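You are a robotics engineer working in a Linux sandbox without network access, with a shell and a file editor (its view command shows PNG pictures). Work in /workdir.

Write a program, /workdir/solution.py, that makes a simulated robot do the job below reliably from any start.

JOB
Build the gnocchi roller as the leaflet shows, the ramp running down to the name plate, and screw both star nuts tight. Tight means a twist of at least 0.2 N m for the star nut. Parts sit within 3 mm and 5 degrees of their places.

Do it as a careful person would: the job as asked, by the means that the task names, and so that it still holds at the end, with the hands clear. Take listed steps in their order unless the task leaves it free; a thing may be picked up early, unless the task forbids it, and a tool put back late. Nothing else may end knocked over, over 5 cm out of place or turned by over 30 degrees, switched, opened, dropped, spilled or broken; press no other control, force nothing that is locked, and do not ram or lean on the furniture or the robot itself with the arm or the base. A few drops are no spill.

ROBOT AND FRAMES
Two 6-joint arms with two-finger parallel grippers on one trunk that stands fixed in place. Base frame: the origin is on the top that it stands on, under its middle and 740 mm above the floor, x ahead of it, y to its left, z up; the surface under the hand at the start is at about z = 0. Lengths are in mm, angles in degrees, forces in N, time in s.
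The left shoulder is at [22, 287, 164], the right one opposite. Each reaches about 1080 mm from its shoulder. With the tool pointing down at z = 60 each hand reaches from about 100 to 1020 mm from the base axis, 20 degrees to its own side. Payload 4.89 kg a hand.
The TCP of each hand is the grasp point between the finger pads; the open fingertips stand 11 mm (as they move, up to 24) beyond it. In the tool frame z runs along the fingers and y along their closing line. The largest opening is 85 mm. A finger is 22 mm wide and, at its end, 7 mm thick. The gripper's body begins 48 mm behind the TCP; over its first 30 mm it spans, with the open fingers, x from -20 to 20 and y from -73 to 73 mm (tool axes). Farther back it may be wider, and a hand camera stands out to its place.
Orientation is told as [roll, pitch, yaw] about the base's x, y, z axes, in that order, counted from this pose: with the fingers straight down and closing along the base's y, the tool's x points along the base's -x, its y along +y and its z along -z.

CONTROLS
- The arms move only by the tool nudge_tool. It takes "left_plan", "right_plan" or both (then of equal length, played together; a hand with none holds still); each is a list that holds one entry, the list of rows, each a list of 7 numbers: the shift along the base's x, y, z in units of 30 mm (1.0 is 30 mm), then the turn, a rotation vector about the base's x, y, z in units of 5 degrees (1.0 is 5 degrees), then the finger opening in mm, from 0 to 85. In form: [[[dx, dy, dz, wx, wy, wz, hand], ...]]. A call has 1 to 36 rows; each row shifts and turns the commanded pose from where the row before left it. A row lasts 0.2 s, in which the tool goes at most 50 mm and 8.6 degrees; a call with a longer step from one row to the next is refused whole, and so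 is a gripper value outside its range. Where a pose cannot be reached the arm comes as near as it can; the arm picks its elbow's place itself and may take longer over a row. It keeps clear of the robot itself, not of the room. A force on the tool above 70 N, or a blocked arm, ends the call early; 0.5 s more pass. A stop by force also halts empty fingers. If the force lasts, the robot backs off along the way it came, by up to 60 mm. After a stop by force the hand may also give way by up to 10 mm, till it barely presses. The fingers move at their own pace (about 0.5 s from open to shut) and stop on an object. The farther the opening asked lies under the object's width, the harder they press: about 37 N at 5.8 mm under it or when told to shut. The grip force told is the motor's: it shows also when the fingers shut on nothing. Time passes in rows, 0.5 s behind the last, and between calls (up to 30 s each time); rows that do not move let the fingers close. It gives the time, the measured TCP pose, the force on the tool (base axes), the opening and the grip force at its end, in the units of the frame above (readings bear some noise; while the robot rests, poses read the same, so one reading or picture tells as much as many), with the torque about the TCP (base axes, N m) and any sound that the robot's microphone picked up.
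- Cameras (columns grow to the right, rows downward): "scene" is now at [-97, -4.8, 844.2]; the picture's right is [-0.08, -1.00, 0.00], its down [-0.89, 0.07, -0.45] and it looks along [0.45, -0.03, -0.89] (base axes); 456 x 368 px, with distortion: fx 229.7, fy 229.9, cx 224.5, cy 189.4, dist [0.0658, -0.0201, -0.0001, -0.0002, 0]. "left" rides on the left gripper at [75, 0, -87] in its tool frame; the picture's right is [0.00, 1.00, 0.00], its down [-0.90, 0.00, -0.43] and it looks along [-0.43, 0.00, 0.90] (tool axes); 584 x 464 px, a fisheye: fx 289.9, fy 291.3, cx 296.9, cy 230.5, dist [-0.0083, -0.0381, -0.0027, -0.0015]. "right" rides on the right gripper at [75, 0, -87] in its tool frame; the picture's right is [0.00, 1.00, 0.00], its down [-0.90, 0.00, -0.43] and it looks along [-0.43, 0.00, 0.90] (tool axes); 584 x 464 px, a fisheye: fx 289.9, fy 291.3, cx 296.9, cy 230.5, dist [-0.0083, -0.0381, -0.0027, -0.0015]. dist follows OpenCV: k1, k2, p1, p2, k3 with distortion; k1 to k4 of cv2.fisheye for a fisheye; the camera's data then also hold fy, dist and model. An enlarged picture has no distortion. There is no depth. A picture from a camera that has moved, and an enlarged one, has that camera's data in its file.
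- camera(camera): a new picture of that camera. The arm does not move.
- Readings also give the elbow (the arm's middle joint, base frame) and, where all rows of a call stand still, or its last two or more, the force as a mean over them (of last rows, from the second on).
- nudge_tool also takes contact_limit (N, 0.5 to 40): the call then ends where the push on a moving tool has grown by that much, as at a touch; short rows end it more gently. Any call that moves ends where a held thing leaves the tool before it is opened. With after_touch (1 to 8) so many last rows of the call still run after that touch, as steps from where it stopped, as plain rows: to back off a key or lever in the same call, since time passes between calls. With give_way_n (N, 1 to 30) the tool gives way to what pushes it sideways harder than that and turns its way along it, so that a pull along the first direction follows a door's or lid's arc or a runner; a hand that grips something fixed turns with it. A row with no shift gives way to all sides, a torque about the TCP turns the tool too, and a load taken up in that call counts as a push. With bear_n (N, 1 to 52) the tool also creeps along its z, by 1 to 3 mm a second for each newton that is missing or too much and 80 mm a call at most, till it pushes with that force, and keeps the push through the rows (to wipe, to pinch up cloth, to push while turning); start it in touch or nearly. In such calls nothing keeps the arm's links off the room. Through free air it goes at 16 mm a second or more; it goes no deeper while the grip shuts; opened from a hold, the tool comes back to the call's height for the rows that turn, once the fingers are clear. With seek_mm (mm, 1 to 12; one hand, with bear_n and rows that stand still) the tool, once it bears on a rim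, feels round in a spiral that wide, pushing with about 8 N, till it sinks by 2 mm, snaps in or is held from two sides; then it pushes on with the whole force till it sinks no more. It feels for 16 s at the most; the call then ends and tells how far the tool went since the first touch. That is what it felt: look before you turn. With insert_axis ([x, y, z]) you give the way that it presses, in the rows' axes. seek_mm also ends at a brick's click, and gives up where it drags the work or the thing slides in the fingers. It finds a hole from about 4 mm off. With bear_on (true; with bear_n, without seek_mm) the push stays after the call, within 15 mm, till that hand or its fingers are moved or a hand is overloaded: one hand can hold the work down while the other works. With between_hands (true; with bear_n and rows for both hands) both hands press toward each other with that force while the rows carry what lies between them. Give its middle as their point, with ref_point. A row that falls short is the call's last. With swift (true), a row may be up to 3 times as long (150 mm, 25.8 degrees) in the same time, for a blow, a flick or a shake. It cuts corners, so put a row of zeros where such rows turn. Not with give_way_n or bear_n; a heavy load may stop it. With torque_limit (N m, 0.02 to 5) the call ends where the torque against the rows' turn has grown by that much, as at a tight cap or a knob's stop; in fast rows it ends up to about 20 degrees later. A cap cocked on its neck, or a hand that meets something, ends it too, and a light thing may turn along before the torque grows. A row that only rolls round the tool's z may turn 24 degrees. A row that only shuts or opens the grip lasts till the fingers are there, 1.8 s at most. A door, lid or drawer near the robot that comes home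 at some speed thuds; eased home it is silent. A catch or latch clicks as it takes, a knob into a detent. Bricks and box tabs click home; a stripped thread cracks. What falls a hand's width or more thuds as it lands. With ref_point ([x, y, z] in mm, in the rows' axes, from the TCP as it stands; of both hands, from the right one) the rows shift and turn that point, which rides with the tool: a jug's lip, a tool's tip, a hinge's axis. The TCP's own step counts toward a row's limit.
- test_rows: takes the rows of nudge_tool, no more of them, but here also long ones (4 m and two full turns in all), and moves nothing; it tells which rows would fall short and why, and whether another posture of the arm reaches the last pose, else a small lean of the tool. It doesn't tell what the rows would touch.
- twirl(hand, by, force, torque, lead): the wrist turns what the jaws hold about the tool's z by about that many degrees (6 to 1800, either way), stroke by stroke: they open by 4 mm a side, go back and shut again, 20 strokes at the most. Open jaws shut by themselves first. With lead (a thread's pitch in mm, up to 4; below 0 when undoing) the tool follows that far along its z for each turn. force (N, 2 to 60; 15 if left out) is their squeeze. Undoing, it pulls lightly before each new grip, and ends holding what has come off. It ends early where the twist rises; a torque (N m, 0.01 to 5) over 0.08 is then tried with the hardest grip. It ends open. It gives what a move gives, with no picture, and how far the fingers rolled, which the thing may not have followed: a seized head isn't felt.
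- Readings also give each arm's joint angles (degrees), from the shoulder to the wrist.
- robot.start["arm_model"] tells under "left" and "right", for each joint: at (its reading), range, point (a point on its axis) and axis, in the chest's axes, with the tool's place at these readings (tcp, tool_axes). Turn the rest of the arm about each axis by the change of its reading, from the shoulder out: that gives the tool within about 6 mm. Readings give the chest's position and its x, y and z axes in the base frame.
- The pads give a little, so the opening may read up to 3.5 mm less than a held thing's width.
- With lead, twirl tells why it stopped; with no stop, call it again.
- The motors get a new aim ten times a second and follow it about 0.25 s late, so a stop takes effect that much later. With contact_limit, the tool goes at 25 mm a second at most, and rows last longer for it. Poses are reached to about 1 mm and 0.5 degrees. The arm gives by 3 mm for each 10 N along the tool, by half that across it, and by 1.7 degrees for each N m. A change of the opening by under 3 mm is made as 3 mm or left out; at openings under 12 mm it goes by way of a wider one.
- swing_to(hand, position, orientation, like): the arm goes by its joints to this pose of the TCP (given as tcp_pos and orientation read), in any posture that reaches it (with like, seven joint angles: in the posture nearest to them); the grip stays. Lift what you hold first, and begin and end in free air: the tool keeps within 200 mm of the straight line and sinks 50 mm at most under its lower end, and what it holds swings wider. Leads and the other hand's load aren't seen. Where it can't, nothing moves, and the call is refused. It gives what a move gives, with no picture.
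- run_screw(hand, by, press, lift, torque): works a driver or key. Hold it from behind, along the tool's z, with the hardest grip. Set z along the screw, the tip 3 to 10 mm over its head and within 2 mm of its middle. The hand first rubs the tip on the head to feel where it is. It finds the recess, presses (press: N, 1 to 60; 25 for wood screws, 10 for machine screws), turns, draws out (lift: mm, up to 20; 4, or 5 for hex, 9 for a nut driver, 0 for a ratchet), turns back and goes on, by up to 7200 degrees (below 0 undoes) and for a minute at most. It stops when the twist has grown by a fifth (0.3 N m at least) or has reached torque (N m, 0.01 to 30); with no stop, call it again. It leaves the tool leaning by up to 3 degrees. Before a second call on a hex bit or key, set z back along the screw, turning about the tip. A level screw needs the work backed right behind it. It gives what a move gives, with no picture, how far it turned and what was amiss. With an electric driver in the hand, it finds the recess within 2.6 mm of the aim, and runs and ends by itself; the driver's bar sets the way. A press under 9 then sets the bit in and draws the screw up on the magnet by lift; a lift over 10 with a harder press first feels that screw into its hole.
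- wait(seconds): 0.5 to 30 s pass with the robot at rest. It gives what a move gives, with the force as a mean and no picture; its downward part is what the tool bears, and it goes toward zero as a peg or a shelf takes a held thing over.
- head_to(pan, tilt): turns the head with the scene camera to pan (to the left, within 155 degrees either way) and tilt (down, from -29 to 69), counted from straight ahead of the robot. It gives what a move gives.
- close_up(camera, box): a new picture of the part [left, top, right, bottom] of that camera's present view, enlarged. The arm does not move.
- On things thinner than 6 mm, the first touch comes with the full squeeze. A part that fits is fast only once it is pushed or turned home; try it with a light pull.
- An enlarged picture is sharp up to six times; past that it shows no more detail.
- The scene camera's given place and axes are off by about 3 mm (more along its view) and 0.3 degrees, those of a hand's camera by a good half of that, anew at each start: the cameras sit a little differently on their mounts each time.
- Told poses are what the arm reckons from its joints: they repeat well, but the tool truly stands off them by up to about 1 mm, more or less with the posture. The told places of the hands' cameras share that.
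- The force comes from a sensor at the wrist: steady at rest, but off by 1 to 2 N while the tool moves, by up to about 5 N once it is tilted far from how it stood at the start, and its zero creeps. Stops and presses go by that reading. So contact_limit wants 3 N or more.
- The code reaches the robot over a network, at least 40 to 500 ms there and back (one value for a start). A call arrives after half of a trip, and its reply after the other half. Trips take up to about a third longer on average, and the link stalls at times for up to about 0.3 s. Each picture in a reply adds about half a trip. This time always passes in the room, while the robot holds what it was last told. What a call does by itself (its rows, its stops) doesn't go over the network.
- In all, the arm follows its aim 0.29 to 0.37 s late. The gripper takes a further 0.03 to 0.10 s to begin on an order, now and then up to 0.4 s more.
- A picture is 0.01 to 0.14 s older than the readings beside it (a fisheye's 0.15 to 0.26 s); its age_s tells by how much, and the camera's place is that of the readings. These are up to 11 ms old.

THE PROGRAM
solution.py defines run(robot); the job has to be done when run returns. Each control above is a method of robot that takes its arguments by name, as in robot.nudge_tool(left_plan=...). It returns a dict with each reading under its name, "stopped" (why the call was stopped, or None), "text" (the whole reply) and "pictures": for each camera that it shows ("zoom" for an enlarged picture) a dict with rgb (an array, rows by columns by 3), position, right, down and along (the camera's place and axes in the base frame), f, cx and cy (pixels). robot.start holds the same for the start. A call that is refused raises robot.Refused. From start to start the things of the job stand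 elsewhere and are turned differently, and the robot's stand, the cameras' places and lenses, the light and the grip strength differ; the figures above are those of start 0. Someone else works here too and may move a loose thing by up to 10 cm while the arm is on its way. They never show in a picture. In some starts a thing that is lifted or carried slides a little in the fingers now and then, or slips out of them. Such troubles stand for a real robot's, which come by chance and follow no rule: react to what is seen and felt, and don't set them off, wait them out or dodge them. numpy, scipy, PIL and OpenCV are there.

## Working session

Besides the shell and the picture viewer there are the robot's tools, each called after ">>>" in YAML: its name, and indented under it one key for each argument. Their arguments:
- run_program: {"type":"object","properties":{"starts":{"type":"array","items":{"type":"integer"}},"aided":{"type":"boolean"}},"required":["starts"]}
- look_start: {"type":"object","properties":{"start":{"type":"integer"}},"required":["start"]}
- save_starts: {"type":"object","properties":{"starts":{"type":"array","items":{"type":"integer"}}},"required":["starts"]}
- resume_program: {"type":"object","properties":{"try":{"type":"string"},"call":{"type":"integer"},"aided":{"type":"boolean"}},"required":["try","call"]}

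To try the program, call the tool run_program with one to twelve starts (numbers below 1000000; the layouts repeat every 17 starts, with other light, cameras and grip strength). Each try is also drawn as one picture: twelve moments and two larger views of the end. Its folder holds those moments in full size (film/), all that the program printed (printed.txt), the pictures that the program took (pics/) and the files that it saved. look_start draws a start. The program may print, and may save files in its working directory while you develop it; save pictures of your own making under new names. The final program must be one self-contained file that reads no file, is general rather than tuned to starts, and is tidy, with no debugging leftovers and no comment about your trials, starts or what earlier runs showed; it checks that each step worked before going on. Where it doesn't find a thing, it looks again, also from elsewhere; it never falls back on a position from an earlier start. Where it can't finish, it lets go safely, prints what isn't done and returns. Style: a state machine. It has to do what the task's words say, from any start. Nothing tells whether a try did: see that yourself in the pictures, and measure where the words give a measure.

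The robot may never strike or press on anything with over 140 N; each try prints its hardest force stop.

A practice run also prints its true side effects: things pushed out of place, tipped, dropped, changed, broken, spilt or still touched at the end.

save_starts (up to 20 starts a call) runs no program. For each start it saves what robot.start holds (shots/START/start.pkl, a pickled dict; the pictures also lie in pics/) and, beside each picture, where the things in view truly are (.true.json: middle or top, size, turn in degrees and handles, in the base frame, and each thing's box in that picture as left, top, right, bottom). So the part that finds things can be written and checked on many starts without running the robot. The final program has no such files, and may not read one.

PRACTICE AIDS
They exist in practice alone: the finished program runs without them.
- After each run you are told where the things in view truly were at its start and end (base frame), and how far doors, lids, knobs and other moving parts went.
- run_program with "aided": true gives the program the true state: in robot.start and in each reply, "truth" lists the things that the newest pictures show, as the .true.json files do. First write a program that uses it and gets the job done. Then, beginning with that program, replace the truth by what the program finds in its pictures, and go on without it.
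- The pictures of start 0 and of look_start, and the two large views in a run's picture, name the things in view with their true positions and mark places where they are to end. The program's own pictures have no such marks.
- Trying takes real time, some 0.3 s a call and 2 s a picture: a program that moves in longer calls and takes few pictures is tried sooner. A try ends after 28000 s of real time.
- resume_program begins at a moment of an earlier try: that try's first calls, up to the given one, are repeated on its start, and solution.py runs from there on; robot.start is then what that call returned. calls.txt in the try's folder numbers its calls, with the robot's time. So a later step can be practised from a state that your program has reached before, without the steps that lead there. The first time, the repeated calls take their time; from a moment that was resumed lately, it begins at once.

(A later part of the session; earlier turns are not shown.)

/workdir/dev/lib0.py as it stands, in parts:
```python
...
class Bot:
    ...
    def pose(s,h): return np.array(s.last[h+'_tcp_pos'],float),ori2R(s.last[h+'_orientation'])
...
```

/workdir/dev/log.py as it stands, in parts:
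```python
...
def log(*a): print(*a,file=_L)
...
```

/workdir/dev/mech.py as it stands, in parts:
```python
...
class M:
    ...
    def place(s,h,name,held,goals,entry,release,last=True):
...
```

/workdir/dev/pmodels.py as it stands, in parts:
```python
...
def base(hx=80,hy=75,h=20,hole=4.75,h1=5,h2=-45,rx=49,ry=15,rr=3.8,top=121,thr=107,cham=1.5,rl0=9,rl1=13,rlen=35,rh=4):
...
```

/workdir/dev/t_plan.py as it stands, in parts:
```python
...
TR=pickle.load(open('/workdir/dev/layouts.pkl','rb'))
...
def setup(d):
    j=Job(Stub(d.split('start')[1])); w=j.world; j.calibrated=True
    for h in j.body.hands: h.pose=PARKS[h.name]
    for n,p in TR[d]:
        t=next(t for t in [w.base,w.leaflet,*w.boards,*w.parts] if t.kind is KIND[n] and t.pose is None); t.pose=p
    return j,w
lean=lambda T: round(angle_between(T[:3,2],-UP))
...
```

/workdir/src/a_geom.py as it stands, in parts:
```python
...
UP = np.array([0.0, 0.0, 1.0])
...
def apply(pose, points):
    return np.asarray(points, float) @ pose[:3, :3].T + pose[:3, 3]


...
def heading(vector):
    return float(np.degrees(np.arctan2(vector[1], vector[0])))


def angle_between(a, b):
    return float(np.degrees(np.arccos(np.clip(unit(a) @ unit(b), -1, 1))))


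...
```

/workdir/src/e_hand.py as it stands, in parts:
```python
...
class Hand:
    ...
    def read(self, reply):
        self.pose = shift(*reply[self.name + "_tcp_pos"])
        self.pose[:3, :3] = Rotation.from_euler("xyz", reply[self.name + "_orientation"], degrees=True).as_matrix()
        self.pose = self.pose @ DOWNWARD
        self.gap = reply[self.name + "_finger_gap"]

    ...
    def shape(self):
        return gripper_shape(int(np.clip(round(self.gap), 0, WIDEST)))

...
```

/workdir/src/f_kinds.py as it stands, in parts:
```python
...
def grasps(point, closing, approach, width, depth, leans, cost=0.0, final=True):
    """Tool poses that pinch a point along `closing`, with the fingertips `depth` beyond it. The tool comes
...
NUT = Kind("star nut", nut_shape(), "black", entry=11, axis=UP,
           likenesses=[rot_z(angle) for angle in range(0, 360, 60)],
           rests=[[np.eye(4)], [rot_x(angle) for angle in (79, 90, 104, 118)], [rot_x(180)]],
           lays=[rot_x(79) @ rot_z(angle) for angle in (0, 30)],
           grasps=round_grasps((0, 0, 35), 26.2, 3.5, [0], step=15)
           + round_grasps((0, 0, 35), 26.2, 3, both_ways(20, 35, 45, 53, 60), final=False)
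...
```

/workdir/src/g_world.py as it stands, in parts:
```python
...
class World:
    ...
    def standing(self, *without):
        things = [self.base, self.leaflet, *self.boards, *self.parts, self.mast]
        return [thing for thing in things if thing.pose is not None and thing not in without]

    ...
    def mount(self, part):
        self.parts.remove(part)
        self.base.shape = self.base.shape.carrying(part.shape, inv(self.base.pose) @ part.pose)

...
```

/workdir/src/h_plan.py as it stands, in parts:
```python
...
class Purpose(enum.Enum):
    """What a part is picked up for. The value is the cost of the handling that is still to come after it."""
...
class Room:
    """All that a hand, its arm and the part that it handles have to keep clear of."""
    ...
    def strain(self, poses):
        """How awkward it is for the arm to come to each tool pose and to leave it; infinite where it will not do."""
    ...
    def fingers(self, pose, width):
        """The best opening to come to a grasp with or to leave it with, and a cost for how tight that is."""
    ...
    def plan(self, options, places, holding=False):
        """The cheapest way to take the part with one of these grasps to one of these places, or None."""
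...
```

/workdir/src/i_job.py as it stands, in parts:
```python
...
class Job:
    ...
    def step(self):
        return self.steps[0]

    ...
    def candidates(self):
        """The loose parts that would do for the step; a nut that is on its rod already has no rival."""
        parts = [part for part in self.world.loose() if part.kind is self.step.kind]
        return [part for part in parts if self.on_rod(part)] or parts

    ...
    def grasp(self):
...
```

```bash
cd /workdir && cat src/a_geom.py src/b_shapes.py
```

```text
"""Builds the gnocchi roller: ramp, side frames, rollers, hopper, star nuts and dough pusher.

Parts are found by matching solid models to the camera pictures. Each part is measured in the
fingers and against the base before it is set in. A state machine takes the leaflet's steps.
Lengths are in mm, angles in degrees, forces in N; poses are 4 x 4 matrices in the base frame.
"""
import collections
import copy
import enum
import functools
import heapq
import itertools
from dataclasses import dataclass

import cv2
import numpy as np
from scipy.spatial import ConvexHull, cKDTree
from scipy.spatial.transform import Rotation


# ---------------------------------------------------------------- poses

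UP = np.array([0.0, 0.0, 1.0])


def shift(x=0.0, y=0.0, z=0.0):
    pose = np.eye(4)
    pose[:3, 3] = x, y, z
    return pose


def turn(vector):
    pose = np.eye(4)
    pose[:3, :3] = Rotation.from_rotvec(vector, degrees=True).as_matrix()
    return pose


def rot_x(angle):
    return turn([angle, 0, 0])


def rot_y(angle):
    return turn([0, angle, 0])


def rot_z(angle):
    return turn([0, 0, angle])


def inv(pose):
    out = np.eye(4)
    out[:3, :3] = pose[:3, :3].T
    out[:3, 3] = -pose[:3, :3].T @ pose[:3, 3]
    return out


def apply(pose, points):
    return np.asarray(points, float) @ pose[:3, :3].T + pose[:3, 3]


def unit(vectors):
    vectors = np.asarray(vectors, float)
    return vectors / (np.linalg.norm(vectors, axis=-1, keepdims=True) + 1e-12)


def rotvec(pose):
    return Rotation.from_matrix(pose[:3, :3]).as_rotvec(degrees=True)


def twist(six):
    """The small motion with shift six[:3] and rotation vector six[3:]."""
    return shift(*six[:3]) @ turn(six[3:])


def untwist(pose):
    return np.r_[pose[:3, 3], rotvec(pose)]


def heading(vector):
    return float(np.degrees(np.arctan2(vector[1], vector[0])))


def angle_between(a, b):
    return float(np.degrees(np.arccos(np.clip(unit(a) @ unit(b), -1, 1))))


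def aligning(a, b):
    """The shortest turn that takes direction a to direction b."""
    return turn(unit(np.cross(a, b)) * angle_between(a, b))


def lifted(pose, height):
    return shift(z=height) @ pose


def backed(pose, distance):
    """A tool pose, drawn back along the fingers."""
    return pose @ shift(z=-distance)


def between(a, b):
    """The distance and the angle from one pose to another."""
    return np.linalg.norm(a[:3, 3] - b[:3, 3]), np.linalg.norm(rotvec(inv(a) @ b))


def levelled(pose):
    """The pose of something that stands flat on the table."""
    return shift(*pose[:2, 3]) @ rot_z(heading(pose[:2, 0]))


# ---------------------------------------------------------------- solid models

def circle(radius, count=24):
    angles = np.arange(count) * 2 * np.pi / count
    return radius * np.c_[np.cos(angles), np.sin(angles)]


def rectangle(x, y):
    return np.array([[-x, -y], [x, -y], [x, y], [-x, y]], float)


def lattice(half_x, half_y, step):
    """Points (x, y, 0) that cover a rectangle round the origin, row by row."""
    xs, ys = (np.arange(-(half // step), half // step + 1) * step for half in (half_x, half_y))
    return np.stack(np.meshgrid(xs, ys, [0.0], indexing="ij"), -1).reshape(-1, 3)


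def level(outline, z):
    return np.c_[outline, np.full(len(outline), float(z))]


Solid = collections.namedtuple("Solid", "normals offsets middle radius corners")


class Hulls:
    """A set of convex solids, for lines of sight and for clearances."""

    def __init__(self, solids=()):
        self.solids = list(solids)

    def add(self, corners):
        planes = ConvexHull(corners).equations
        planes = planes[np.unique(planes.round(4), axis=0, return_index=True)[1]]
        middle = (corners.min(0) + corners.max(0)) / 2
        radius = np.linalg.norm(corners - middle, axis=1).max()
        self.solids.append(Solid(planes[:, :3], planes[:, 3], middle, radius, corners))

    def moved(self, pose):
        out = Hulls()
        for normals, offsets, middle, radius, corners in self.solids:
            normals = normals @ pose[:3, :3].T
            out.solids.append(Solid(normals, offsets - normals @ pose[:3, 3], apply(pose, middle), radius,
                                    apply(pose, corners)))
        return out

    def __add__(self, other):
        return Hulls(self.solids + other.solids)

    def hides(self, points, eye, margin=-0.2):
        """Which points are hidden from the eye."""
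        hidden = np.zeros(len(points), bool)
        sight = eye - points
        length = np.einsum("ij,ij->i", sight, sight)
        for normals, offsets, middle, radius, _ in self.solids:
            share = np.clip(np.einsum("ij,ij->i", middle - points, sight) / length, 0, 1)
            miss = np.linalg.norm(points + share[:, None] * sight - middle, axis=1)
            near = np.flatnonzero((miss < radius + abs(margin)) & ~hidden)
            if len(near):
                height = points[near] @ normals.T + offsets - margin
                slope = sight[near] @ normals.T
                slope[np.abs(slope) < 1e-9] = 1e-9
                cross = -height / slope
                enter = np.where(slope < 0, cross, 0).max(1).clip(0)
                leave = np.where(slope > 0, cross, 1).min(1).clip(None, 1)
                hidden[near] = enter < leave
        return hidden

    def distance(self, points, reach=30.0):
        """Each point's distance to the nearest solid, up to reach and never overrated; below 0 inside."""
        gap = np.full(len(points), reach)
        x, y, z = np.ascontiguousarray(points.T)
        low, high = points.min(0) - reach, points.max(0) + reach
        for solid in self.solids:
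            a, b = solid.corners.min(0), solid.corners.max(0)
            if np.all(a < high) and np.all(b > low):
                a, b = a - reach, b + reach
                near = np.flatnonzero((z < b[2]) & (z > a[2]) & (x < b[0]) & (x > a[0]) & (y < b[1]) & (y > a[1]))
                if len(near):
                    gap[near] = np.minimum(gap[near], (points[near] @ solid.normals.T + solid.offsets).max(1))
        return gap


class Shape:
    """A rigid thing: its edges for matching, its skin for colours, its hulls for clearances."""

    def __init__(self):
        self.hulls = Hulls()
        self.lines = []
        self.faces = []
        self.emphasis = 1.0    # how much the edges that are added next count in a match

    def line(self, a, b, sides=None):
        """An edge; with the two faces' normals it shows only where it is the outline."""
        self.lines.append(np.r_[a, b, np.zeros(6) if sides is None else np.r_[sides[0], sides[1]], self.emphasis])

    def loop(self, corners):
        for a, b in zip(corners, np.roll(corners, -1, 0)):
            self.line(a, b)

    def loft(self, low, high, colour, place=np.eye(4), smooth=False, rims=(True, True), solid=True):
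        """The body between two anticlockwise outlines."""
        low, high = apply(place, low), apply(place, high)
        next_low, next_high = np.roll(low, -1, 0), np.roll(high, -1, 0)
        normals = unit(np.cross(next_low - low + next_high - high, high - low + next_high - next_low))
        for i in range(len(low)):
            self.line(low[i], high[i], (normals[i - 1], normals[i]) if smooth else None)
        for outline, shown in zip((low, high), rims):
            if shown:
                self.loop(outline)
        if solid:
            self.hulls.add(np.r_[low, high])
            for i in range(len(low)):
                self.faces.append((low[i], next_low[i], next_high[i], high[i], colour))
            for outline in (low[::-1], high):
                middle = outline.mean(0)
                self.faces += [(a, b, middle, middle, colour) for a, b in zip(outline, np.roll(outline, -1, 0))]

    def prism(self, outline, z0, z1, colour, place=np.eye(4), **options):
        self.loft(level(outline, z0), level(outline, z1), colour, place, **options)

    def core(self, outline, z0, z1, colour, place=np.eye(4)):
        """A convex piece of a body whose edges are drawn apart."""
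        count = len(self.lines)
        self.prism(outline, z0, z1, colour, place)
        del self.lines[count:]

    def cone(self, r0, r1, z0, z1, colour, place=np.eye(4), rims=(True, True)):
        self.loft(level(circle(r0), z0), level(circle(r1), z1), colour, place, smooth=True, rims=rims)

    def lathe(self, profile, colour):
        """A round, convex body from its (radius, z) pairs; only its outline shows."""
        for (r0, z0), (r1, z1) in zip(profile, profile[1:]):
            self.cone(r0, r1, z0, z1, colour, rims=(False, False))
        slopes = [(0, -1)] + [(z1 - z0, r0 - r1) for (r0, z0), (r1, z1) in zip(profile, profile[1:])] + [(0, 1)]
        for (radius, z), below, above in zip(profile, slopes, slopes[1:]):
            ring = level(circle(radius), z)
            for a, b in zip(ring, np.roll(ring, -1, 0)):
                outward = unit((a + b) * [1, 1, 0])
                self.line(a, b, [unit(out * outward + up * UP) for out, up in (below, above)])

    def bore(self, radius, x, y, z):
        self.loop(level(circle(radius, 16) + [x, y], z))

    def finish(self, spacing=1.6, skin_spacing=4.0):
        lines = np.array(self.lines)
        lengths = np.linalg.norm(lines[:, 3:6] - lines[:, :3], axis=1) * lines[:, 12]
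        counts = np.maximum(1, np.round(lengths / spacing)).astype(int)
        shares = np.concatenate([(np.arange(n) + 0.5) / n for n in counts])
        picked = np.repeat(lines, counts, axis=0)
        self.edge_points = picked[:, :3] + shares[:, None] * (picked[:, 3:6] - picked[:, :3])
        self.edge_ways = unit(picked[:, 3:6] - picked[:, :3])
        self.edge_sides = picked[:, 6:12].reshape(-1, 2, 3)
        self.edge_lengths = np.repeat(lengths / counts, counts)
        quads = np.array([face[:4] for face in self.faces])
        areas = np.cross(quads[:, 2] - quads[:, 0], quads[:, 3] - quads[:, 1]) / 2
        total = np.cumsum(np.linalg.norm(areas, axis=1))
        count = int(total[-1] / skin_spacing ** 2)
        which = np.searchsorted(total, (np.arange(count) + 0.5) * total[-1] / count)
        u, v = (np.arange(count) * 0.7549 % 1)[:, None], (np.arange(count) * 0.5698 % 1)[:, None]
        a, b, c, d = quads[which].transpose(1, 0, 2)
        v = np.where(np.all(c == d, axis=1, keepdims=True), 1 - np.sqrt(v), v)
        points = (a + u * (b - a)) * (1 - v) + (d + u * (c - d)) * v
        normals = unit(areas[which])
        outside = self.hulls.distance(points + 0.3 * normals) > 0
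        self.skin_points, self.skin_normals = points[outside], normals[outside]
        self.skin_colours = np.array([face[4] for face in self.faces])[which][outside]
        self.points = np.r_[self.skin_points, self.edge_points[~self.edge_sides.any(axis=(1, 2))]]
        self.corners = quads.reshape(-1, 3)
        self.corners = self.corners[ConvexHull(self.corners).vertices]
        self.middle = (self.corners.min(0) + self.corners.max(0)) / 2
        self.radius = np.linalg.norm(self.corners - self.middle, axis=1).max()
        return self

    def carrying(self, other, place):
        """This shape with another on it, of whose edges every third point counts."""
        both, few, spin = copy.copy(self), slice(None, None, 3), place[:3, :3].T
        both.hulls = self.hulls + other.hulls.moved(place)
        for name, more in dict(
                points=apply(place, other.points), edge_points=apply(place, other.edge_points[few]),
                edge_ways=other.edge_ways[few] @ spin, edge_sides=other.edge_sides[few] @ spin,
                edge_lengths=other.edge_lengths[few], skin_points=apply(place, other.skin_points),
                skin_normals=other.skin_normals @ spin, skin_colours=other.skin_colours).items():
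            setattr(both, name, np.concatenate([getattr(self, name), more]))
        return both

    def edges_seen(self, eye):
        """Indices of the edge points that show from an eye given in the shape's own frame."""
        facing = np.einsum("ijk,ik->ij", self.edge_sides, eye - self.edge_points)
        shown = np.flatnonzero(facing[:, 0] * facing[:, 1] <= 0)
        return shown[~self.hulls.hides(self.edge_points[shown], eye)]

    def skin_seen(self, eye):
        shown = np.flatnonzero(np.einsum("ij,ij->i", self.skin_normals, unit(eye - self.skin_points)) > 0.25)
        return shown[~self.hulls.hides(self.skin_points[shown], eye)]


# ---------------------------------------------------------------- the things of the job

ALONG_X = rot_y(90)
SIDEWAYS = np.array([[0, 0, 1, 0], [1, 0, 0, 0], [0, 1, 0, 0], [0, 0, 0, 1.0]])
BOARD_TOP, BASE_TOP, ROD_TOP = 16.0, 20.0, 121.0
ROD_X, ROD_Y, SLOT_Y = 49.0, 15.0, 18.5


def base_shape():
    """The name plate is on the side toward -y."""
    shape = Shape()
    shape.prism(rectangle(80, 75), 0, BASE_TOP, "teal")
    for y in (5, -45):
        shape.bore(4.75, 0, y, BASE_TOP)
    rods = [shift(side * ROD_X, ROD_Y) for side in (-1, 1)]
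    for place in rods:
        shape.cone(3, 3, BASE_TOP, 106, "steel", place, rims=(False, True))
        shape.cone(3, 3, 106, ROD_TOP - 1, "steel", place, rims=(False, False))
        shape.cone(3, 2, ROD_TOP - 1, ROD_TOP, "steel", place, rims=(False, True))
    shape.emphasis = 0.2
    for place, x in itertools.product(rods, (-11, 11)):
        shape.prism(rectangle(2, 34) + [x, 0], BASE_TOP, BASE_TOP + 3, "teal", place, rims=(False, True))
    return shape.finish()


def ramp_shape():
    """The low end is toward -y; the pegs hang under z = 0."""
    shape = Shape()
    shape.prism(np.array([(-55, 0), (55, 0), (55, 36), (39, 36), (-55, 8.0)]), -27, 27, "wood", SIDEWAYS)
    for y in (-25, 25):
        shape.cone(4, 4, -12, 0, "steel", shift(y=y), rims=(True, False))
    return shape.finish()


def frame_shape():
    shape = Shape()
    near, far = SLOT_Y - 5.6, SLOT_Y + 5.6
    half = [(45, 0), (38, 85), (far + 2.3, 85), (far, 81), (far, 60), (near, 60), (near, 81), (near - 2.3, 85)]
    outline = np.array(half + [(-y, z) for y, z in half[::-1]], float)
    shape.prism(outline, -8, 8, "cream", SIDEWAYS, solid=False)
    shape.core(np.array([(-45, 0), (45, 0), (40, 60), (-40, 60.0)]), -8, 8, "cream", SIDEWAYS)
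    shape.core(np.r_[[(-near, 59), (near, 59)], outline[6:10]], -8, 8, "cream", SIDEWAYS)
    for place in (SIDEWAYS, rot_z(180) @ SIDEWAYS):
        shape.core(np.r_[[(far, 59), (40, 59)], outline[1:4]], -8, 8, "cream", place)
    shape.bore(3.75, 0, 0, 85)
    return shape.finish()


def roller_shape(crank):
    """The axle runs along x; a crank sits at its +x end and hangs toward -z."""
    shape = Shape()
    shape.cone(17.8, 17.8, -39, 39, "wood", ALONG_X)
    for place, end in ((ALONG_X, 88 if crank else 81), (rot_z(180) @ ALONG_X, 81)):
        shape.cone(5, 5, 39, 60.6, "steel", place, rims=(False, False))
        shape.cone(8.9, 8.9, 60.6, end, "steel", place)
    if crank:
        shape.prism(rectangle(6, 29) + [0, -22.6], 88, 93, "steel", SIDEWAYS)
        place = shift(z=-45.2) @ ALONG_X
        shape.cone(6, 8, 94, 99, "red", place, rims=(False, False))
        shape.cone(8, 8, 99, 128, "red", place, rims=(False, False))
        shape.cone(8, 5.5, 128, 132, "red", place, rims=(False, True))
    return shape.finish()


def hopper_shape():
    shape = Shape()
    for low, high, outer in ((0, 5, rectangle(63.9, 27.9)), (5, 34, rectangle(25.4, 18.4))):
        inner = rectangle(22, 15)
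        shape.prism(outer, low, high, "teal", solid=False)
        for i in range(4):
            shape.core(np.array([outer[i - 1], outer[i], inner[i], inner[i - 1]]), low, high, "teal")
    for z in (0, 34):
        shape.loop(level(rectangle(22, 15), z))
    for x, z in itertools.product((-ROD_X, ROD_X), (0, 5)):
        shape.bore(4.5, x, 0, z)
    return shape.finish()


def nut_shape():
    shape = Shape()
    shape.cone(7.5, 7.5, 0, 28, "steel", rims=(True, False))
    ring = circle(1, 36)
    star = ring * (12.48 + 0.98 * np.cos(6 * np.arctan2(ring[:, 1], ring[:, 0])))[:, None]
    shape.prism(star, 28, 42, "black", smooth=True, solid=False)
    shape.core(circle(11.6), 28, 42, "black")
    return shape.finish(spacing=1.0, skin_spacing=2.5)


def pusher_shape():
    shape = Shape()
    shape.loft(level(rectangle(19.5, 12), 0), level(rectangle(21, 14), 3.2), "brown")
    shape.prism(rectangle(21, 14), 3.2, 29, "brown", rims=(False, False))
    shape.prism(rectangle(27, 19.8), 29, 33.8, "brown")
    shape.cone(7.6, 7.6, 33.8, 40.6, "brown", rims=(True, False))
    shape.lathe([(7.6, 40.6), (12.2, 47), (11.7, 57.1), (9.2, 60.5)], "brown")
    return shape.finish(skin_spacing=3.0)


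def board_shape(pegs=()):
    shape = Shape()
    shape.prism(rectangle(110, 135), 0, BOARD_TOP, "board")
    for x, y in pegs:
        shape.core(circle(3, 8) + [x, y], BOARD_TOP, 38, "board")
    return shape.finish(spacing=4.0, skin_spacing=10.0)


def leaflet_shape():
    """A card that leans toward +y on a foot with two struts."""
    shape = Shape()
    shape.prism(np.array([(-97, 3), (-93, 1), (59, 262), (55, 265.0)]), -210, 210, "paper", SIDEWAYS)
    shape.prism(rectangle(210, 95) + [0, 3], 0, 4, "paper", rims=(False, True))
    for x in (-126, 126):
        shape.core(np.array([(-88, 4), (88, 4), (20, 190.0)]), x - 2, x + 2, "paper", SIDEWAYS)
    return shape.finish(spacing=6.0, skin_spacing=12.0)


def mast_shape():
    shape = Shape()
    shape.cone(52, 52, 0, 20, "black")
    shape.prism(rectangle(45, 26) + [22, 0], 20, 200, "black")
    shape.loft(level(circle(24, 12), 150), level(circle(24, 12) - [140, 0], 760), "black", smooth=True)
    return shape.finish(spacing=15.0, skin_spacing=15.0)
```

```bash
cd /workdir && cat dev/t_plan.py dev/common.py dev/snap.py dev/log.py dev/dbg.py dev/res.sh dev/lg.sh; ls runs
```

```text
exec(open('/workdir/dev/common.py').read())
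TR=pickle.load(open('/workdir/dev/layouts.pkl','rb'))
class Stub:
    class Refused(Exception): pass
    def __init__(s,n): s.start=pickle.load(open('/workdir/shots/%s/start.pkl'%n,'rb'))
    def test_rows(s,**k):
        rows=np.array(list(k.values())[0][0]); s.most=max(getattr(s,'most',0),len(rows)); return {'text':'every row is in reach'}
def setup(d):
    j=Job(Stub(d.split('start')[1])); w=j.world; j.calibrated=True
    for h in j.body.hands: h.pose=PARKS[h.name]
    for n,p in TR[d]:
        t=next(t for t in [w.base,w.leaflet,*w.boards,*w.parts] if t.kind is KIND[n] and t.pose is None); t.pose=p
    return j,w
lean=lambda T: round(angle_between(T[:3,2],-UP))
if __name__=='__main__':
  for d in sorted(TR):
    if len(sys.argv)>1 and d.split('start')[1] not in sys.argv[1:]: continue
    j,w=setup(d); print('==',d[-7:]); tries=0
    while j.steps:
        t0=time.time()
        p,pu=j.best_plan(j.body.hands); final=pu is Purpose.MOUNT
        if not p or tries>3:
            print('  !! no plan',j.step.name,[(c.pose[:3,3],angle_between(c.pose[:3,2],UP)) for c in j.candidates()]); c=j.candidates()[0]; c.pose=w.base.pose@j.step.place; w.mount(c); j.steps.pop(0); tries=0; continue
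        r=Room(w,p.hand,p.part); G=p.part.pose@p.grasp.pose; T=p.place@p.grasp.pose; ag,roll=r.arm_gaps(np.array([G,T])); ag=np.minimum(ag,r.arm_gaps(backed(np.array([G,T]),50))[0])
        rt=r.route(G,T,inv(p.grasp.pose))
        print('  %-8s %s %s c%.1f lean %d>%d open %d/%d fc %.1f/%.1f arm %d/%d roll %d>%d z%d %.1fs'%(p.part.kind.name[:8],pu.name[:2],p.hand.name[0],p.cost-pu.value*(1+p.part.handled),lean(G),lean(T),p.opening-p.grasp.width,p.release-p.grasp.width,r.fingers(G,p.grasp.width).cost,r.fingers(T,p.grasp.width).cost,*ag.clip(-99,99),*roll,rt[0][2,3],time.time()-t0),flush=True)
        p.part.pose=p.place; tries+=1; p.part.handled+=1
        if pu is Purpose.SHIFT and p.part.kind is NUT and abs(p.place[2,2])<0.01: p.part.pose=lifted(p.place@shift(z=28)@rot_x(-11)@shift(z=-28),0)
        if final: w.mount(p.part); j.steps.pop(0); tries=0
import pickle,time,glob,sys,os,json
for f in sorted(glob.glob('/workdir/src/*.py'))+['/workdir/dev/dbg.py']: exec(compile(open(f).read(),f,'exec'))
KIND={'gnocchi roller base':BASE,'ridged ramp':RAMP,'side frame':FRAME,'plain roller':PLAIN_ROLLER,'crank roller':CRANK_ROLLER,'hopper':HOPPER,'dough pusher':PUSHER,'star nut':NUT,'gnocchi roller leaflet':LEAFLET,'side frame board':FRAME_BOARD,'roller board':ROLLER_BOARD}
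MOUNT=shift(*CAMERA_PLACE)@rot_y(-CAMERA_TILT)@rot_z(90)
def mkview(pics,arms,hand=None):
    cam=Camera.__new__(Camera); cam.correction=np.eye(4); cam.table_tint=np.array([0.18,0.33]); v=View(pics,cam)
    for h in (HANDS if hand is None else (hand,)):
        T=shift(330,260 if h=='left' else -260,580)@DOWNWARD if hand is None else v.told@inv(MOUNT)
        v.mask([apply(T,s.corners) for s in gripper_shape(85).in_view.solids],1.5 if hand else 8)
        if not hand:
            ball=unit(np.array(list(itertools.product((-1,0,1),repeat=3))))
            v.mask([np.r_[a[0]+ball*rr,b[0]+ball*rr] for a,b,rr in arms[h].posture(T[None])[2]],10)
    if not hand: v.mask([s.corners for s in MAST.shape.hulls.solids],8)
    cam.balance(v)
    return v
def loadviews(d):
    out,am,chest=pickle.load(open(d+'/survey.pkl','rb')); arms={h:Arm(am[h],np.array(chest)) for h in HANDS}
    views=[('scene',mkview([p for tag,p,r in out if tag=='tile'],arms))]
    for i,(tag,p,r) in enumerate(out):
        if tag in('wide','near'):
            h='right' if i<11 else 'left'; views.append((h,mkview([p],arms,h)))
    return views
exec(open('/workdir/dev/common.py').read())
_src=open('/workdir/dev/log.py').read()
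exec(_src[_src.index('_C=[0]'):_src.index('def run(robot)')])
def f1(v): return '['+' '.join('%.1f'%x for x in np.ravel(v))+']'
def ps(p): return 'None' if p is None else '%s tilt%.0f yaw%.0f'%(f1(p[:3,3]),angle_between(p[:3,2],UP),heading(p[:2,0]))
class Stub:
    class Refused(Exception): pass
    def test_rows(s,**k): return {'text':'ok'}
def job(run,call):
    s=pickle.load(open('/workdir/runs/%s/snap%04d.pkl'%(run,call),'rb')); _M.clear(); return restore(Stub(),s),s
def calls(run): return sorted(int(f[-8:-4]) for f in glob.glob('/workdir/runs/%s/snap*.pkl'%run))
def link_gaps(j,hand,pose):
    out=[]
    for k,(a,b,r) in enumerate(hand.arm.posture(pose[None])[2]):
        c=a[0]+np.linspace(0,1,40)[:,None]*(b-a)[0]
        for t in j.world.standing():
            P=apply(t.pose,t.shape.points); d=cKDTree(P).query(c); i=d[0].argmin(); out.append((round(d[0][i]-r,1),k,t.kind.name,'%.2f'%(i/39),f1(P[d[1][i]])))
    return sorted(out)


import traceback, time as _time, os
_L=open('log.txt','w',buffering=1); _J=[None]; _T=[0.0]; _N=[0]; _TRUTH={}
def log(*a): print(*a,file=_L)
def f1(v): return '['+' '.join('%.1f'%x for x in np.ravel(v))+']'
def ps(p): return 'None' if p is None else '%s tilt%.0f yaw%.0f'%(f1(p[:3,3]),angle_between(p[:3,2],UP),heading(p[:2,0]))
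def shot(tag,view,items,others=Hulls()):
    _N[0]+=1; cv2.imwrite('d%03d_%s.jpg'%(_N[0],tag.replace(' ','')),draw(view,items,others),[1,88]); return 'd%03d'%_N[0]
def wrapm(cls,name):
    def deco(f):
        old=getattr(cls,name); setattr(cls,name,lambda self,*a,**k: f(old,self,*a,**k))
    return deco
@wrapm(Body,'call')
def _(old,s,control,**k):
    r=old(s,control,**k); _T[0]=r['time']
    extra={a:b for a,b in r.items() if not a.startswith(('left_','right_','chest','head')) and a not in('text','truth','pictures','time','stopped') and 'joints allow' not in a and not a.startswith('stopped')}
    if r['stopped'] or extra:
        h=_J[0].hand
        log('    !',control,(r['stopped'] or '').replace('the force on the tool changed by as much as was asked','touch').replace('stopped in ','').split(';')[0][:90],extra or '',*((f1(h.pose[:3,3]),'F',f1(r[h.name+'_wrist_force']),'T',r[h.name+'_torque'],'gap',h.gap) if h else ()))
    return r
for _s in State:
    if _s.value:
        def _mk(s):
            @wrapm(Job,s.value)
            def _(old,j):
                _J[0]=j; log('%s t=%.0f cpu=%.0f wall=%s call~%d %s'%(s.name,_T[0],_time.process_time(),_time.strftime('%H:%M:%S'),_C[0],j.steps[0].name if j.steps else ''))
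                pickle.dump(snapshot(j,s),open('snap%04d.pkl'%_C[0],'wb'))
                try: return old(j)
                except Setback as e: log('  SETBACK',e); raise
                except Exception: log(traceback.format_exc()); raise
                finally:
                    if s.name=='CALIBRATE': log('  corr',*[f1(untwist(c.correction)*[1,1,1,10,10,10]) for c in(j.body.camera,*[h.camera for h in j.body.hands])],'base',ps(j.world.base.pose))
                    if s.name=='GRASP': log('  gap',j.hand.gap)
        _mk(_s)
_C=[0]; _M=[]; _S=[None]; _RESUME=None; _HOOK=None
class Counting:
    def __init__(s,robot,start): s.r,s.start,s.Refused=robot,start,robot.Refused
    def __getattr__(s,n):
        def call(**k):
            _C[0]+=1; return getattr(s.r,n)(**k)
        return call
def snapshot(j,state):
    w=j.world; p=j.plan; ix=lambda t: w.parts.index(t) if t in w.parts else None
    return dict(things=[(t.kind.name,t.pose,t.clarity) for t in(w.base,w.leaflet,*w.boards,*w.parts)],handled=[t.handled for t in w.parts],mounted=list(_M),steps=len(j.steps),
        cams=[(c.correction,c.table_tint) for c in(j.body.camera,*[h.camera for h in j.body.hands])],hands=[(h.pose,h.gap,h.opening) for h in j.body.hands],eye=j.body.eye,trails=[(h.trail,h.shunned) for h in j.body.hands],
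        hand=j.hand and j.hand.name,part=ix(j.part),plan=p and (p.cost,p.hand.name,ix(p.part),tuple(p.grasp),p.place,p.opening,p.release),purpose=j.purpose.name,state=state.name,call=_C[0],start=_S[0],
        plain={k:v for k,v in vars(j).items() if k not in('robot','body','world','steps','hand','part','plan','purpose')},hold=j.hold)
def restore(robot,s):
    st=dict(s['start']); st['pictures']={k:dict(p,rgb=np.zeros(p['rgb'],np.uint8)) for k,p in st['pictures'].items()}
    j=Job(Counting(robot,st)); w=j.world; KN={k.name:k for k in globals().values() if isinstance(k,Kind)}; _C[0]=s['call']; _S[0]=s['start']
    w.parts=[Thing(KN[n]) for n,p,c in s['things'][4:]]
    for t,(n,p,c) in zip((w.base,w.leaflet,*w.boards,*w.parts),s['things']): t.pose,t.clarity=p,c
    for t,h in zip(w.parts,s['handled']): t.handled=h
    for n,p in s['mounted']: w.base.shape=w.base.shape.carrying(KN[n].shape,p); _M.append((n,p))
    j.steps=STEPS[len(STEPS)-s['steps']:]; H={h.name:h for h in j.body.hands}
    for c,(a,b) in zip((j.body.camera,*[h.camera for h in j.body.hands]),s['cams']): c.correction,c.table_tint=a,b
    for h,(a,b,c) in zip(j.body.hands,s['hands']): h.pose,h.gap,h.opening=a,b,c
    for h,t in zip(j.body.hands,s.get("trails",())): h.trail,h.shunned=t
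    j.body.eye=s['eye']; j.hand=H.get(s['hand']); j.part=None if s['part'] is None else w.parts[s['part']]; j.purpose=Purpose[s['purpose']]; vars(j).update(s['plain'])
    p=s['plan']
    if p: j.plan=Plan(p[0],H[p[1]],None if p[2] is None else w.parts[p[2]],Grasp(*p[3]),*p[4:])
    return j
def run(robot):
    if _RESUME:
        import base64,zlib
        s=pickle.loads(zlib.decompress(base64.b64decode(_RESUME))); j=restore(robot,s); first=[State[s['state']]]; real=j.start
        if _HOOK: first[0]=_HOOK(j) or first[0]
        j.start=lambda: first.pop() if first else real()
        return j.run()
    _S[0]={k:v for k,v in robot.start.items() if k!='pictures'}; _S[0]['pictures']={k:dict(p,rgb=p['rgb'].shape) for k,p in robot.start['pictures'].items()}
    Job(Counting(robot,robot.start)).run()
@wrapm(World,'mount')
def _(old,w,t):
    _M.append((t.kind.name,inv(w.base.pose)@t.pose)); old(w,t)
@wrapm(Job,'adopt')
def _(old,j,p,pu):
    old(j,p,pu); G=p.part.pose@p.grasp.pose; T=p.place@p.grasp.pose
    log('  plan',pu.name,p.hand.name,'c%.1f'%p.cost,'w',p.grasp.width,'open',p.opening,p.release,'lean %.0f>%.0f'%(angle_between(G[:3,2],-UP),angle_between(T[:3,2],-UP)),'from',ps(p.part.pose),'to',ps(p.place))
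_V=[None]
@wrapm(Camera,'zoom')
def _(old,c,boxes):
    _V[0]=old(c,boxes); return _V[0]
def scene_shot(w,v,tag):
    n=shot(tag,v,[(t.shape,t.pose,'%s %.2f'%(t.kind.name,t.clarity)) for t in w.standing(w.mast)])
    log('  ',n,'missing',[t.kind.name for t in(w.base,w.leaflet,*w.boards,*w.parts) if t.pose is None])
@wrapm(World,'take_stock')
def _(old,w,v,**k):
    old(w,v,**k); scene_shot(w,v,'stock')
@wrapm(World,'note')
def _(old,w,t,s):
    if s.pose is not None and(t.pose is None or t.kind.apart(t.pose,s.pose)>6): log('   note',t.kind.name,ps(s.pose),'m%.2f'%s.merit,'' if t.pose is None else 'moved %.0f'%t.kind.apart(t.pose,s.pose))
    old(w,t,s)
@wrapm(Job,'expect')
def _(old,j,t,v,*a):
    p=t.pose
    try: old(j,t,v,*a)
    finally:
        o=j.world.hulls(t); s=judge(t.shape,t.pose,v,o)
        log('   see',shot('see'+t.kind.name[:5],v,[(t.shape,t.pose)],o),t.kind.name,'d',f1(np.r_[(t.pose-p)[:3,3],rotvec(t.pose@inv(p))]),'m%.2f e%.2f c%.2f s%.2f'%(s.merit,s.edges,s.colour,s.seen))
@wrapm(Job,'measure_hold')
def _(old,j,v):
    h=j.hold; old(j,v); s=judge(j.part.shape,j.part.pose,v,Hulls()); m=j.part.shape.middle
    log('   hold',shot('hold',v,[(j.part.shape,j.part.pose)]),f1(np.r_[apply(j.hold,m)-apply(h,m),rotvec(j.hold@inv(h))]),'m%.2f e%.2f c%.2f s%.2f'%(s.merit,s.edges,s.colour,s.seen),'gap',j.hand.gap)
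@wrapm(Job,'sight_seat')
def _(old,j):
    b=j.world.base; p=b.pose; g=old(j); o=j.world.hulls(b); s=judge(b.shape,b.pose,_V[0],o)
    log('   base',shot('base',_V[0],[(b.shape,b.pose)],o),f1(untwist(inv(p)@b.pose)),'m%.2f s%.2f'%(s.merit,s.seen),'to go',f1(np.r_[(g-j.hand.pose)[:3,3],rotvec(g@inv(j.hand.pose))])); j._goal=g
    return g
@wrapm(Job,'sight_seated')
def _(old,j):
    b=j.world.base; p=b.pose; r=old(j); o=j.world.hulls(j.part); s=judge(j.part.shape,j.part.pose,_V[0],o)
    log('   seated',shot('seated',_V[0],[(j.part.shape,j.part.pose)],o),r,'off',f1(j.offset(j.part)),'m%.2f s%.2f'%(s.merit,s.seen),'base',f1(untwist(inv(p)@b.pose)))
    return r
@wrapm(Hand,'feel')
def _(old,h,target,force,**k):
    r=old(h,target,force,**k)
    if r: log('    feel short by',f1((h.pose-target)[:3,3]))
    return r
@wrapm(Hand,'reaches')
def _(old,h,stops):
    r=old(h,stops)
    if not r: log('    unreachable',h.name,ps(stops[-1]))
    return r


import pickle
np.set_printoptions(precision=2,suppress=True,linewidth=200)
def draw(view,items,others=Hulls()):
    im=view.rgb[:,:,::-1].copy(); im[view.open==0]=im[view.open==0]//4*3+np.array([40,0,0],np.uint8)
    for shape,pose,*txt in items:
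        idx=edges_in_view(shape,pose,view,others)
        for q in view.project(apply(pose,shape.edge_points[idx])): cv2.circle(im,tuple((q*16).astype(int)),6,(255,0,255),-1,cv2.LINE_AA,4)
        if txt: cv2.putText(im,txt[0],tuple(view.project(pose[None,:3,3])[0].clip(10,view.size-30).astype(int)),0,0.5,(0,255,255),1)
    return im
#!/bin/bash
# res.sh run call [hook.py] : debug build that resumes from a snapshot
cd /workdir; python3 -c "
import base64,zlib
print('_RESUME=%r'%base64.b64encode(zlib.compress(open('runs/$1/snap%04d.pkl'%$2,'rb').read())).decode())" > /tmp/resume_blob.py
dev/mk.sh dev/dbg.py dev/log.py /tmp/resume_blob.py $3
#!/bin/bash
# lg.sh run from-pattern count
sed -e "s/{'stopped in row.*} \[/[/" -e 's/the force on the tool changed by as much as was asked[^[]*/touch /' /workdir/runs/$1/log.txt | grep -v "missing \[\]" | sed -n "/$2/,\$p" | head -n ${3:-40} | cut -c1-190
002_start1
003_start1
004_start1
005_start1
006_start1
007_start0
007_start15
007_start16
007_start2
007_start3
007_start4
007_start7
007_start8
007_start9
008_start9
009_start9
010_start9
011_start1
012_start3
012_start7
012_start9
013_start22
013_start23
013_start27
013_start28
```

```bash
cd /workdir && export OMP_NUM_THREADS=1 OPENBLAS_NUM_THREADS=1 && cat > dev/t7.py <<'E'
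__name__='x'
exec(open('/workdir/dev/t_plan.py').read())
print(sorted(TR))
d=[k for k in TR if k.endswith('start7')][0]
j,w=setup(d)
while j.step.kind is not NUT:
    c=j.candidates()[0]; c.pose=w.base.pose@j.step.place; w.mount(c); j.steps.pop(0)
for t in w.standing(): print(t.kind.name,t.pose[:3,3],round(angle_between(t.pose[:3,2],UP)),round(heading(t.pose[:2,0])))
nut=[p for p in j.candidates() if p.pose[2,2]<0.9][0]
for pu in (Purpose.STAND,Purpose.SHIFT):
  places=j.places(nut,pu); print(pu,len(places),{tuple(apply(p.pose,nut.shape.middle).round()[:2])+(round(p.cost,1),) for p in places})
  for h in j.body.hands:
    r=Room(w,h,nut); holds=np.array([g.pose for g in NUT.grasps]); picks=nut.pose@holds; c=r.strain(picks)
    ok=np.flatnonzero(np.isfinite(c)); fc=np.array([r.fingers(picks[i],NUT.grasps[i].width).cost for i in ok])
    print(h.name,len(ok),np.isfinite(fc).sum(),[(NUT.grasps[i].width,lean(picks[i]),round(c[i],1),round(f,1)) for i,f in zip(ok,fc) if np.isfinite(f)][:40])
E
python3 dev/t7.py
```

```text
['lay_start0', 'lay_start10', 'lay_start11', 'lay_start15', 'lay_start16', 'lay_start2', 'lay_start3', 'lay_start4', 'lay_start5', 'lay_start6', 'lay_start7', 'lay_start8', 'lay_start9']
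base [432.   30.    0.5] 0 91
leaflet [182.5  -20.96   0.5 ] 0 95
side frame board [ 450. -250.    0.] 0 90
roller board [466. 294.   0.] 0 90
star nut [ 511.92 -137.08   28.85] 89 120
star nut [551. 369.  16.] 0 90
dough pusher [537.64 168.54  12.89] 77 -15
mast [0. 0. 0.] 0 0
Purpose.STAND 48 {(np.float64(450.0), np.float64(-190.0), np.float64(1.0)), (np.float64(366.0), np.float64(254.0), np.float64(1.3)), (np.float64(530.0), np.float64(-170.0), np.float64(1.1)), (np.float64(490.0), np.float64(-250.0), np.float64(1.4))}
left 78 53 [(15, 49, np.float64(3.3), np.float64(2.0)), (15, 43, np.float64(2.5), np.float64(1.7)), (15, 37, np.float64(1.7), np.float64(0.8)), (15, 31, np.float64(1.1), np.float64(0.0)), (15, 25, np.float64(0.6), np.float64(0.0)), (15, 29, np.float64(0.9), np.float64(1.1)), (15, 19, np.float64(0.4), np.float64(0.0)), (15, 25, np.float64(0.6), np.float64(0.0)), (15, 36, np.float64(8.0), np.float64(0.3)), (15, 13, np.float64(0.2), np.float64(0.0)), (15, 21, np.float64(0.4), np.float64(0.0)), (15, 34, np.float64(4.7), np.float64(0.0)), (15, 34, np.float64(3.6), np.float64(0.0)), (15, 7, np.float64(0.1), np.float64(0.0)), (15, 18, np.float64(1.5), np.float64(0.0)), (15, 18, np.float64(0.3), np.float64(0.0)), (15, 32, np.float64(3.3), np.float64(0.0)), (15, 32, np.float64(2.2), np.float64(0.0)), (15, 1, np.float64(1.2), np.float64(0.0)), (15, 1, np.float64(0.0), np.float64(0.0)), (15, 16, np.float64(1.4), np.float64(0.0)), (15, 16, np.float64(0.3), np.float64(0.0)), (15, 31, np.float64(2.5), np.float64(0.0)), (15, 31, np.float64(1.4), np.float64(0.0)), (15, 5, np.float64(1.2), np.float64(0.0)), (15, 5, np.float64(0.1), np.float64(0.0)), (15, 17, np.float64(1.4), np.float64(0.0)), (15, 17, np.float64(0.3), np.float64(0.0)), (15, 32, np.float64(2.2), np.float64(0.6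)), (15, 32, np.float64(1.1), np.float64(0.6)), (15, 11, np.float64(1.5), np.float64(0.0)), (15, 11, np.float64(0.4), np.float64(0.0)), (15, 20, np.float64(1.5), np.float64(0.7)), (15, 20, np.float64(0.4), np.float64(0.7)), (15, 33, np.float64(2.4), np.float64(1.3)), (15, 33, np.float64(1.2), np.float64(1.3)), (15, 17, np.float64(2.3), np.float64(0.5)), (15, 17, np.float64(1.2), np.float64(0.5)), (15, 23, np.float64(1.6), np.float64(1.4)), (15, 23, np.float64(0.6), np.float64(1.4))]
right 119 79 [(26.2, 29, np.float64(8.9), np.float64(0.8)), (26.2, 29, np.float64(7.8), np.float64(0.8)), (26.2, 31, np.float64(8.4), np.float64(1.6)), (26.2, 31, np.float64(7.3), np.float64(1.6)), (26.2, 33, np.float64(7.1), np.float64(2.6)), (15, 62, np.float64(10.8), np.float64(2.4)), (15, 57, np.float64(5.5), np.float64(1.7)), (15, 51, np.float64(3.4), np.float64(1.0)), (15, 43, np.float64(5.0), np.float64(1.7)), (15, 43, np.float64(4.5), np.float64(1.7)), (15, 45, np.float64(2.7), np.float64(0.4)), (15, 37, np.float64(2.7), np.float64(0.8)), (15, 37, np.float64(2.1), np.float64(0.8)), (15, 40, np.float64(2.2), np.float64(0.1)), (15, 31, np.float64(1.7), np.float64(0.0)), (15, 31, np.float64(1.1), np.float64(0.0)), (15, 35, np.float64(1.9), np.float64(0.0)), (15, 25, np.float64(1.4), np.float64(0.0)), (15, 25, np.float64(0.7), np.float64(0.0)), (15, 29, np.float64(1.6), np.float64(0.0)), (15, 29, np.float64(1.0), np.float64(1.1)), (15, 39, np.float64(2.6), np.float64(1.8)), (15, 19, np.float64(1.1), np.float64(0.0)), (15, 19, np.float64(0.5), np.float64(0.0)), (15, 25, np.float64(1.4), np.float64(0.0)), (15, 25, np.float64(0.7), np.float64(0.0)), (15, 36, np.float64(2.0), np.float64(0.3)), (15, 13, np.float64(1.0), np.float64(0.0)), (15, 13, np.float64(0.3), np.float64(0.0)), (15, 21, np.float64(1.2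), np.float64(0.0)), (15, 21, np.float64(0.5), np.float64(0.0)), (15, 34, np.float64(1.9), np.float64(0.0)), (15, 34, np.float64(1.2), np.float64(0.0)), (15, 7, np.float64(0.9), np.float64(0.0)), (15, 7, np.float64(0.1), np.float64(0.0)), (15, 18, np.float64(1.1), np.float64(0.0)), (15, 18, np.float64(0.4), np.float64(0.0)), (15, 32, np.float64(1.8), np.float64(0.0)), (15, 32, np.float64(1.1), np.float64(0.0)), (15, 47, np.float64(3.5), np.float64(1.9))]
Purpose.SHIFT 96 {(np.float64(450.0), np.float64(-190.0), np.float64(1.0)), (np.float64(366.0), np.float64(254.0), np.float64(1.3)), (np.float64(530.0), np.float64(-170.0), np.float64(1.1)), (np.float64(490.0), np.float64(-250.0), np.float64(1.4))}
left 78 53 [(15, 49, np.float64(3.3), np.float64(2.0)), (15, 43, np.float64(2.5), np.float64(1.7)), (15, 37, np.float64(1.7), np.float64(0.8)), (15, 31, np.float64(1.1), np.float64(0.0)), (15, 25, np.float64(0.6), np.float64(0.0)), (15, 29, np.float64(0.9), np.float64(1.1)), (15, 19, np.float64(0.4), np.float64(0.0)), (15, 25, np.float64(0.6), np.float64(0.0)), (15, 36, np.float64(8.0), np.float64(0.3)), (15, 13, np.float64(0.2), np.float64(0.0)), (15, 21, np.float64(0.4), np.float64(0.0)), (15, 34, np.float64(4.7), np.float64(0.0)), (15, 34, np.float64(3.6), np.float64(0.0)), (15, 7, np.float64(0.1), np.float64(0.0)), (15, 18, np.float64(1.5), np.float64(0.0)), (15, 18, np.float64(0.3), np.float64(0.0)), (15, 32, np.float64(3.3), np.float64(0.0)), (15, 32, np.float64(2.2), np.float64(0.0)), (15, 1, np.float64(1.2), np.float64(0.0)), (15, 1, np.float64(0.0), np.float64(0.0)), (15, 16, np.float64(1.4), np.float64(0.0)), (15, 16, np.float64(0.3), np.float64(0.0)), (15, 31, np.float64(2.5), np.float64(0.0)), (15, 31, np.float64(1.4), np.float64(0.0)), (15, 5, np.float64(1.2), np.float64(0.0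)), (15, 5, np.float64(0.1), np.float64(0.0)), (15, 17, np.float64(1.4), np.float64(0.0)), (15, 17, np.float64(0.3), np.float64(0.0)), (15, 32, np.float64(2.2), np.float64(0.6)), (15, 32, np.float64(1.1), np.float64(0.6)), (15, 11, np.float64(1.5), np.float64(0.0)), (15, 11, np.float64(0.4), np.float64(0.0)), (15, 20, np.float64(1.5), np.float64(0.7)), (15, 20, np.float64(0.4), np.float64(0.7)), (15, 33, np.float64(2.4), np.float64(1.3)), (15, 33, np.float64(1.2), np.float64(1.3)), (15, 17, np.float64(2.3), np.float64(0.5)), (15, 17, np.float64(1.2), np.float64(0.5)), (15, 23, np.float64(1.6), np.float64(1.4)), (15, 23, np.float64(0.6), np.float64(1.4))]
right 119 79 [(26.2, 29, np.float64(8.9), np.float64(0.8)), (26.2, 29, np.float64(7.8), np.float64(0.8)), (26.2, 31, np.float64(8.4), np.float64(1.6)), (26.2, 31, np.float64(7.3), np.float64(1.6)), (26.2, 33, np.float64(7.1), np.float64(2.6)), (15, 62, np.float64(10.8), np.float64(2.4)), (15, 57, np.float64(5.5), np.float64(1.7)), (15, 51, np.float64(3.4), np.float64(1.0)), (15, 43, np.float64(5.0), np.float64(1.7)), (15, 43, np.float64(4.5), np.float64(1.7)), (15, 45, np.float64(2.7), np.float64(0.4)), (15, 37, np.float64(2.7), np.float64(0.8)), (15, 37, np.float64(2.1), np.float64(0.8)), (15, 40, np.float64(2.2), np.float64(0.1)), (15, 31, np.float64(1.7), np.float64(0.0)), (15, 31, np.float64(1.1), np.float64(0.0)), (15, 35, np.float64(1.9), np.float64(0.0)), (15, 25, np.float64(1.4), np.float64(0.0)), (15, 25, np.float64(0.7), np.float64(0.0)), (15, 29, np.float64(1.6), np.float64(0.0)), (15, 29, np.float64(1.0), np.float64(1.1)), (15, 39, np.float64(2.6), np.float64(1.8)), (15, 19, np.float64(1.1), np.float64(0.0)), (15, 19, np.float64(0.5), np.float64(0.0)), (15, 25, np.float64(1.4), np.float64(0.0)), (15, 25, np.float64(0.7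), np.float64(0.0)), (15, 36, np.float64(2.0), np.float64(0.3)), (15, 13, np.float64(1.0), np.float64(0.0)), (15, 13, np.float64(0.3), np.float64(0.0)), (15, 21, np.float64(1.2), np.float64(0.0)), (15, 21, np.float64(0.5), np.float64(0.0)), (15, 34, np.float64(1.9), np.float64(0.0)), (15, 34, np.float64(1.2), np.float64(0.0)), (15, 7, np.float64(0.9), np.float64(0.0)), (15, 7, np.float64(0.1), np.float64(0.0)), (15, 18, np.float64(1.1), np.float64(0.0)), (15, 18, np.float64(0.4), np.float64(0.0)), (15, 32, np.float64(1.8), np.float64(0.0)), (15, 32, np.float64(1.1), np.float64(0.0)), (15, 47, np.float64(3.5), np.float64(1.9))]
```

```bash
cd /workdir && export OMP_NUM_THREADS=1 OPENBLAS_NUM_THREADS=1 && python3 - <<'E'
s=open('dev/t7.py').read()
s=s[:s.index('for pu in')]+'''
for pu in (Purpose.STAND,Purpose.SHIFT):
  places=j.places(nut,pu)
  for h in j.body.hands:
    r=Room(w,h,nut); old=r.route; log=[]
    def route(a,b,hold=None):
        o=old(a,b,hold); log.append((hold is not None,o is not None,lean(a),lean(b),tuple(b[:3,3].round().astype(int).tolist()))); return o
    r.route=route
    p=r.plan(NUT.grasps,places); print(pu,h.name,p and (round(p.cost,1),p.grasp.width,p.place[:3,3]),log)
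'''
exec(s)
E
```

```text
['lay_start0', 'lay_start10', 'lay_start11', 'lay_start15', 'lay_start16', 'lay_start2', 'lay_start3', 'lay_start4', 'lay_start5', 'lay_start6', 'lay_start7', 'lay_start8', 'lay_start9']
base [432.   30.    0.5] 0 91
leaflet [182.5  -20.96   0.5 ] 0 95
side frame board [ 450. -250.    0.] 0 90
roller board [466. 294.   0.] 0 90
star nut [ 511.92 -137.08   28.85] 89 120
star nut [551. 369.  16.] 0 90
dough pusher [537.64 168.54  12.89] 77 -15
mast [0. 0. 0.] 0 0
Purpose.STAND left None []
Purpose.STAND right (np.float64(14.8), 26.2, array([ 530., -170.,   16.])) [(False, True, 0, 29, (582, -173, 109)), (True, True, 29, 60, (528, -152, 62))]
Purpose.SHIFT left None []
Purpose.SHIFT right None []
```

```bash
cd /workdir && export OMP_NUM_THREADS=1 OPENBLAS_NUM_THREADS=1 && python3 - <<'E'
exec(open('/workdir/dev/ed.py').read())
import inspect
print(open('/workdir/dev/ed.py').read())
E
grep -n "lays" src/*.py
```

```text
def sub(p,*pairs):
    p='/workdir/src/'+p; s=open(p).read()
    for a,b in zip(pairs[::2],pairs[1::2]):
        assert s.count(a)==1,(p,a,s.count(a)); s=s.replace(a,b)
    open(p,'w').write(s)
def span(p,a,b,new):
    p='/workdir/src/'+p; s=open(p).read(); i=s.index(a); j=s.index(b,i) if b else len(s); open(p,'w').write(s[:i]+new+s[j:])

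src/f_kinds.py:50:    lays: tuple = ()                    # ways to put it down that lead toward those
src/f_kinds.py:104:            stands=[rot_y(angle) for angle in both_ways(27, 45)], lays=[rot_x(-90)],
src/f_kinds.py:111:             rests=[[np.eye(4)], [rot_y(90)], [rot_x(94.7), rot_x(180)]], lays=[rot_y(90), rot_x(94.7)],
src/f_kinds.py:122:              rests=[[np.eye(4)], [rot_x(108)], [rot_x(180)]], lays=[rot_x(108), rot_x(-108)],
src/f_kinds.py:129:           lays=[rot_x(79) @ rot_z(angle) for angle in (0, 30)],
src/f_kinds.py:135:              lays=[rot_x(77), rot_x(-77), rot_y(77), rot_y(-77)],
src/i_job.py:227:        return resting_places(self.world, part, part.kind.stands if purpose is Purpose.STAND else part.kind.lays)
```

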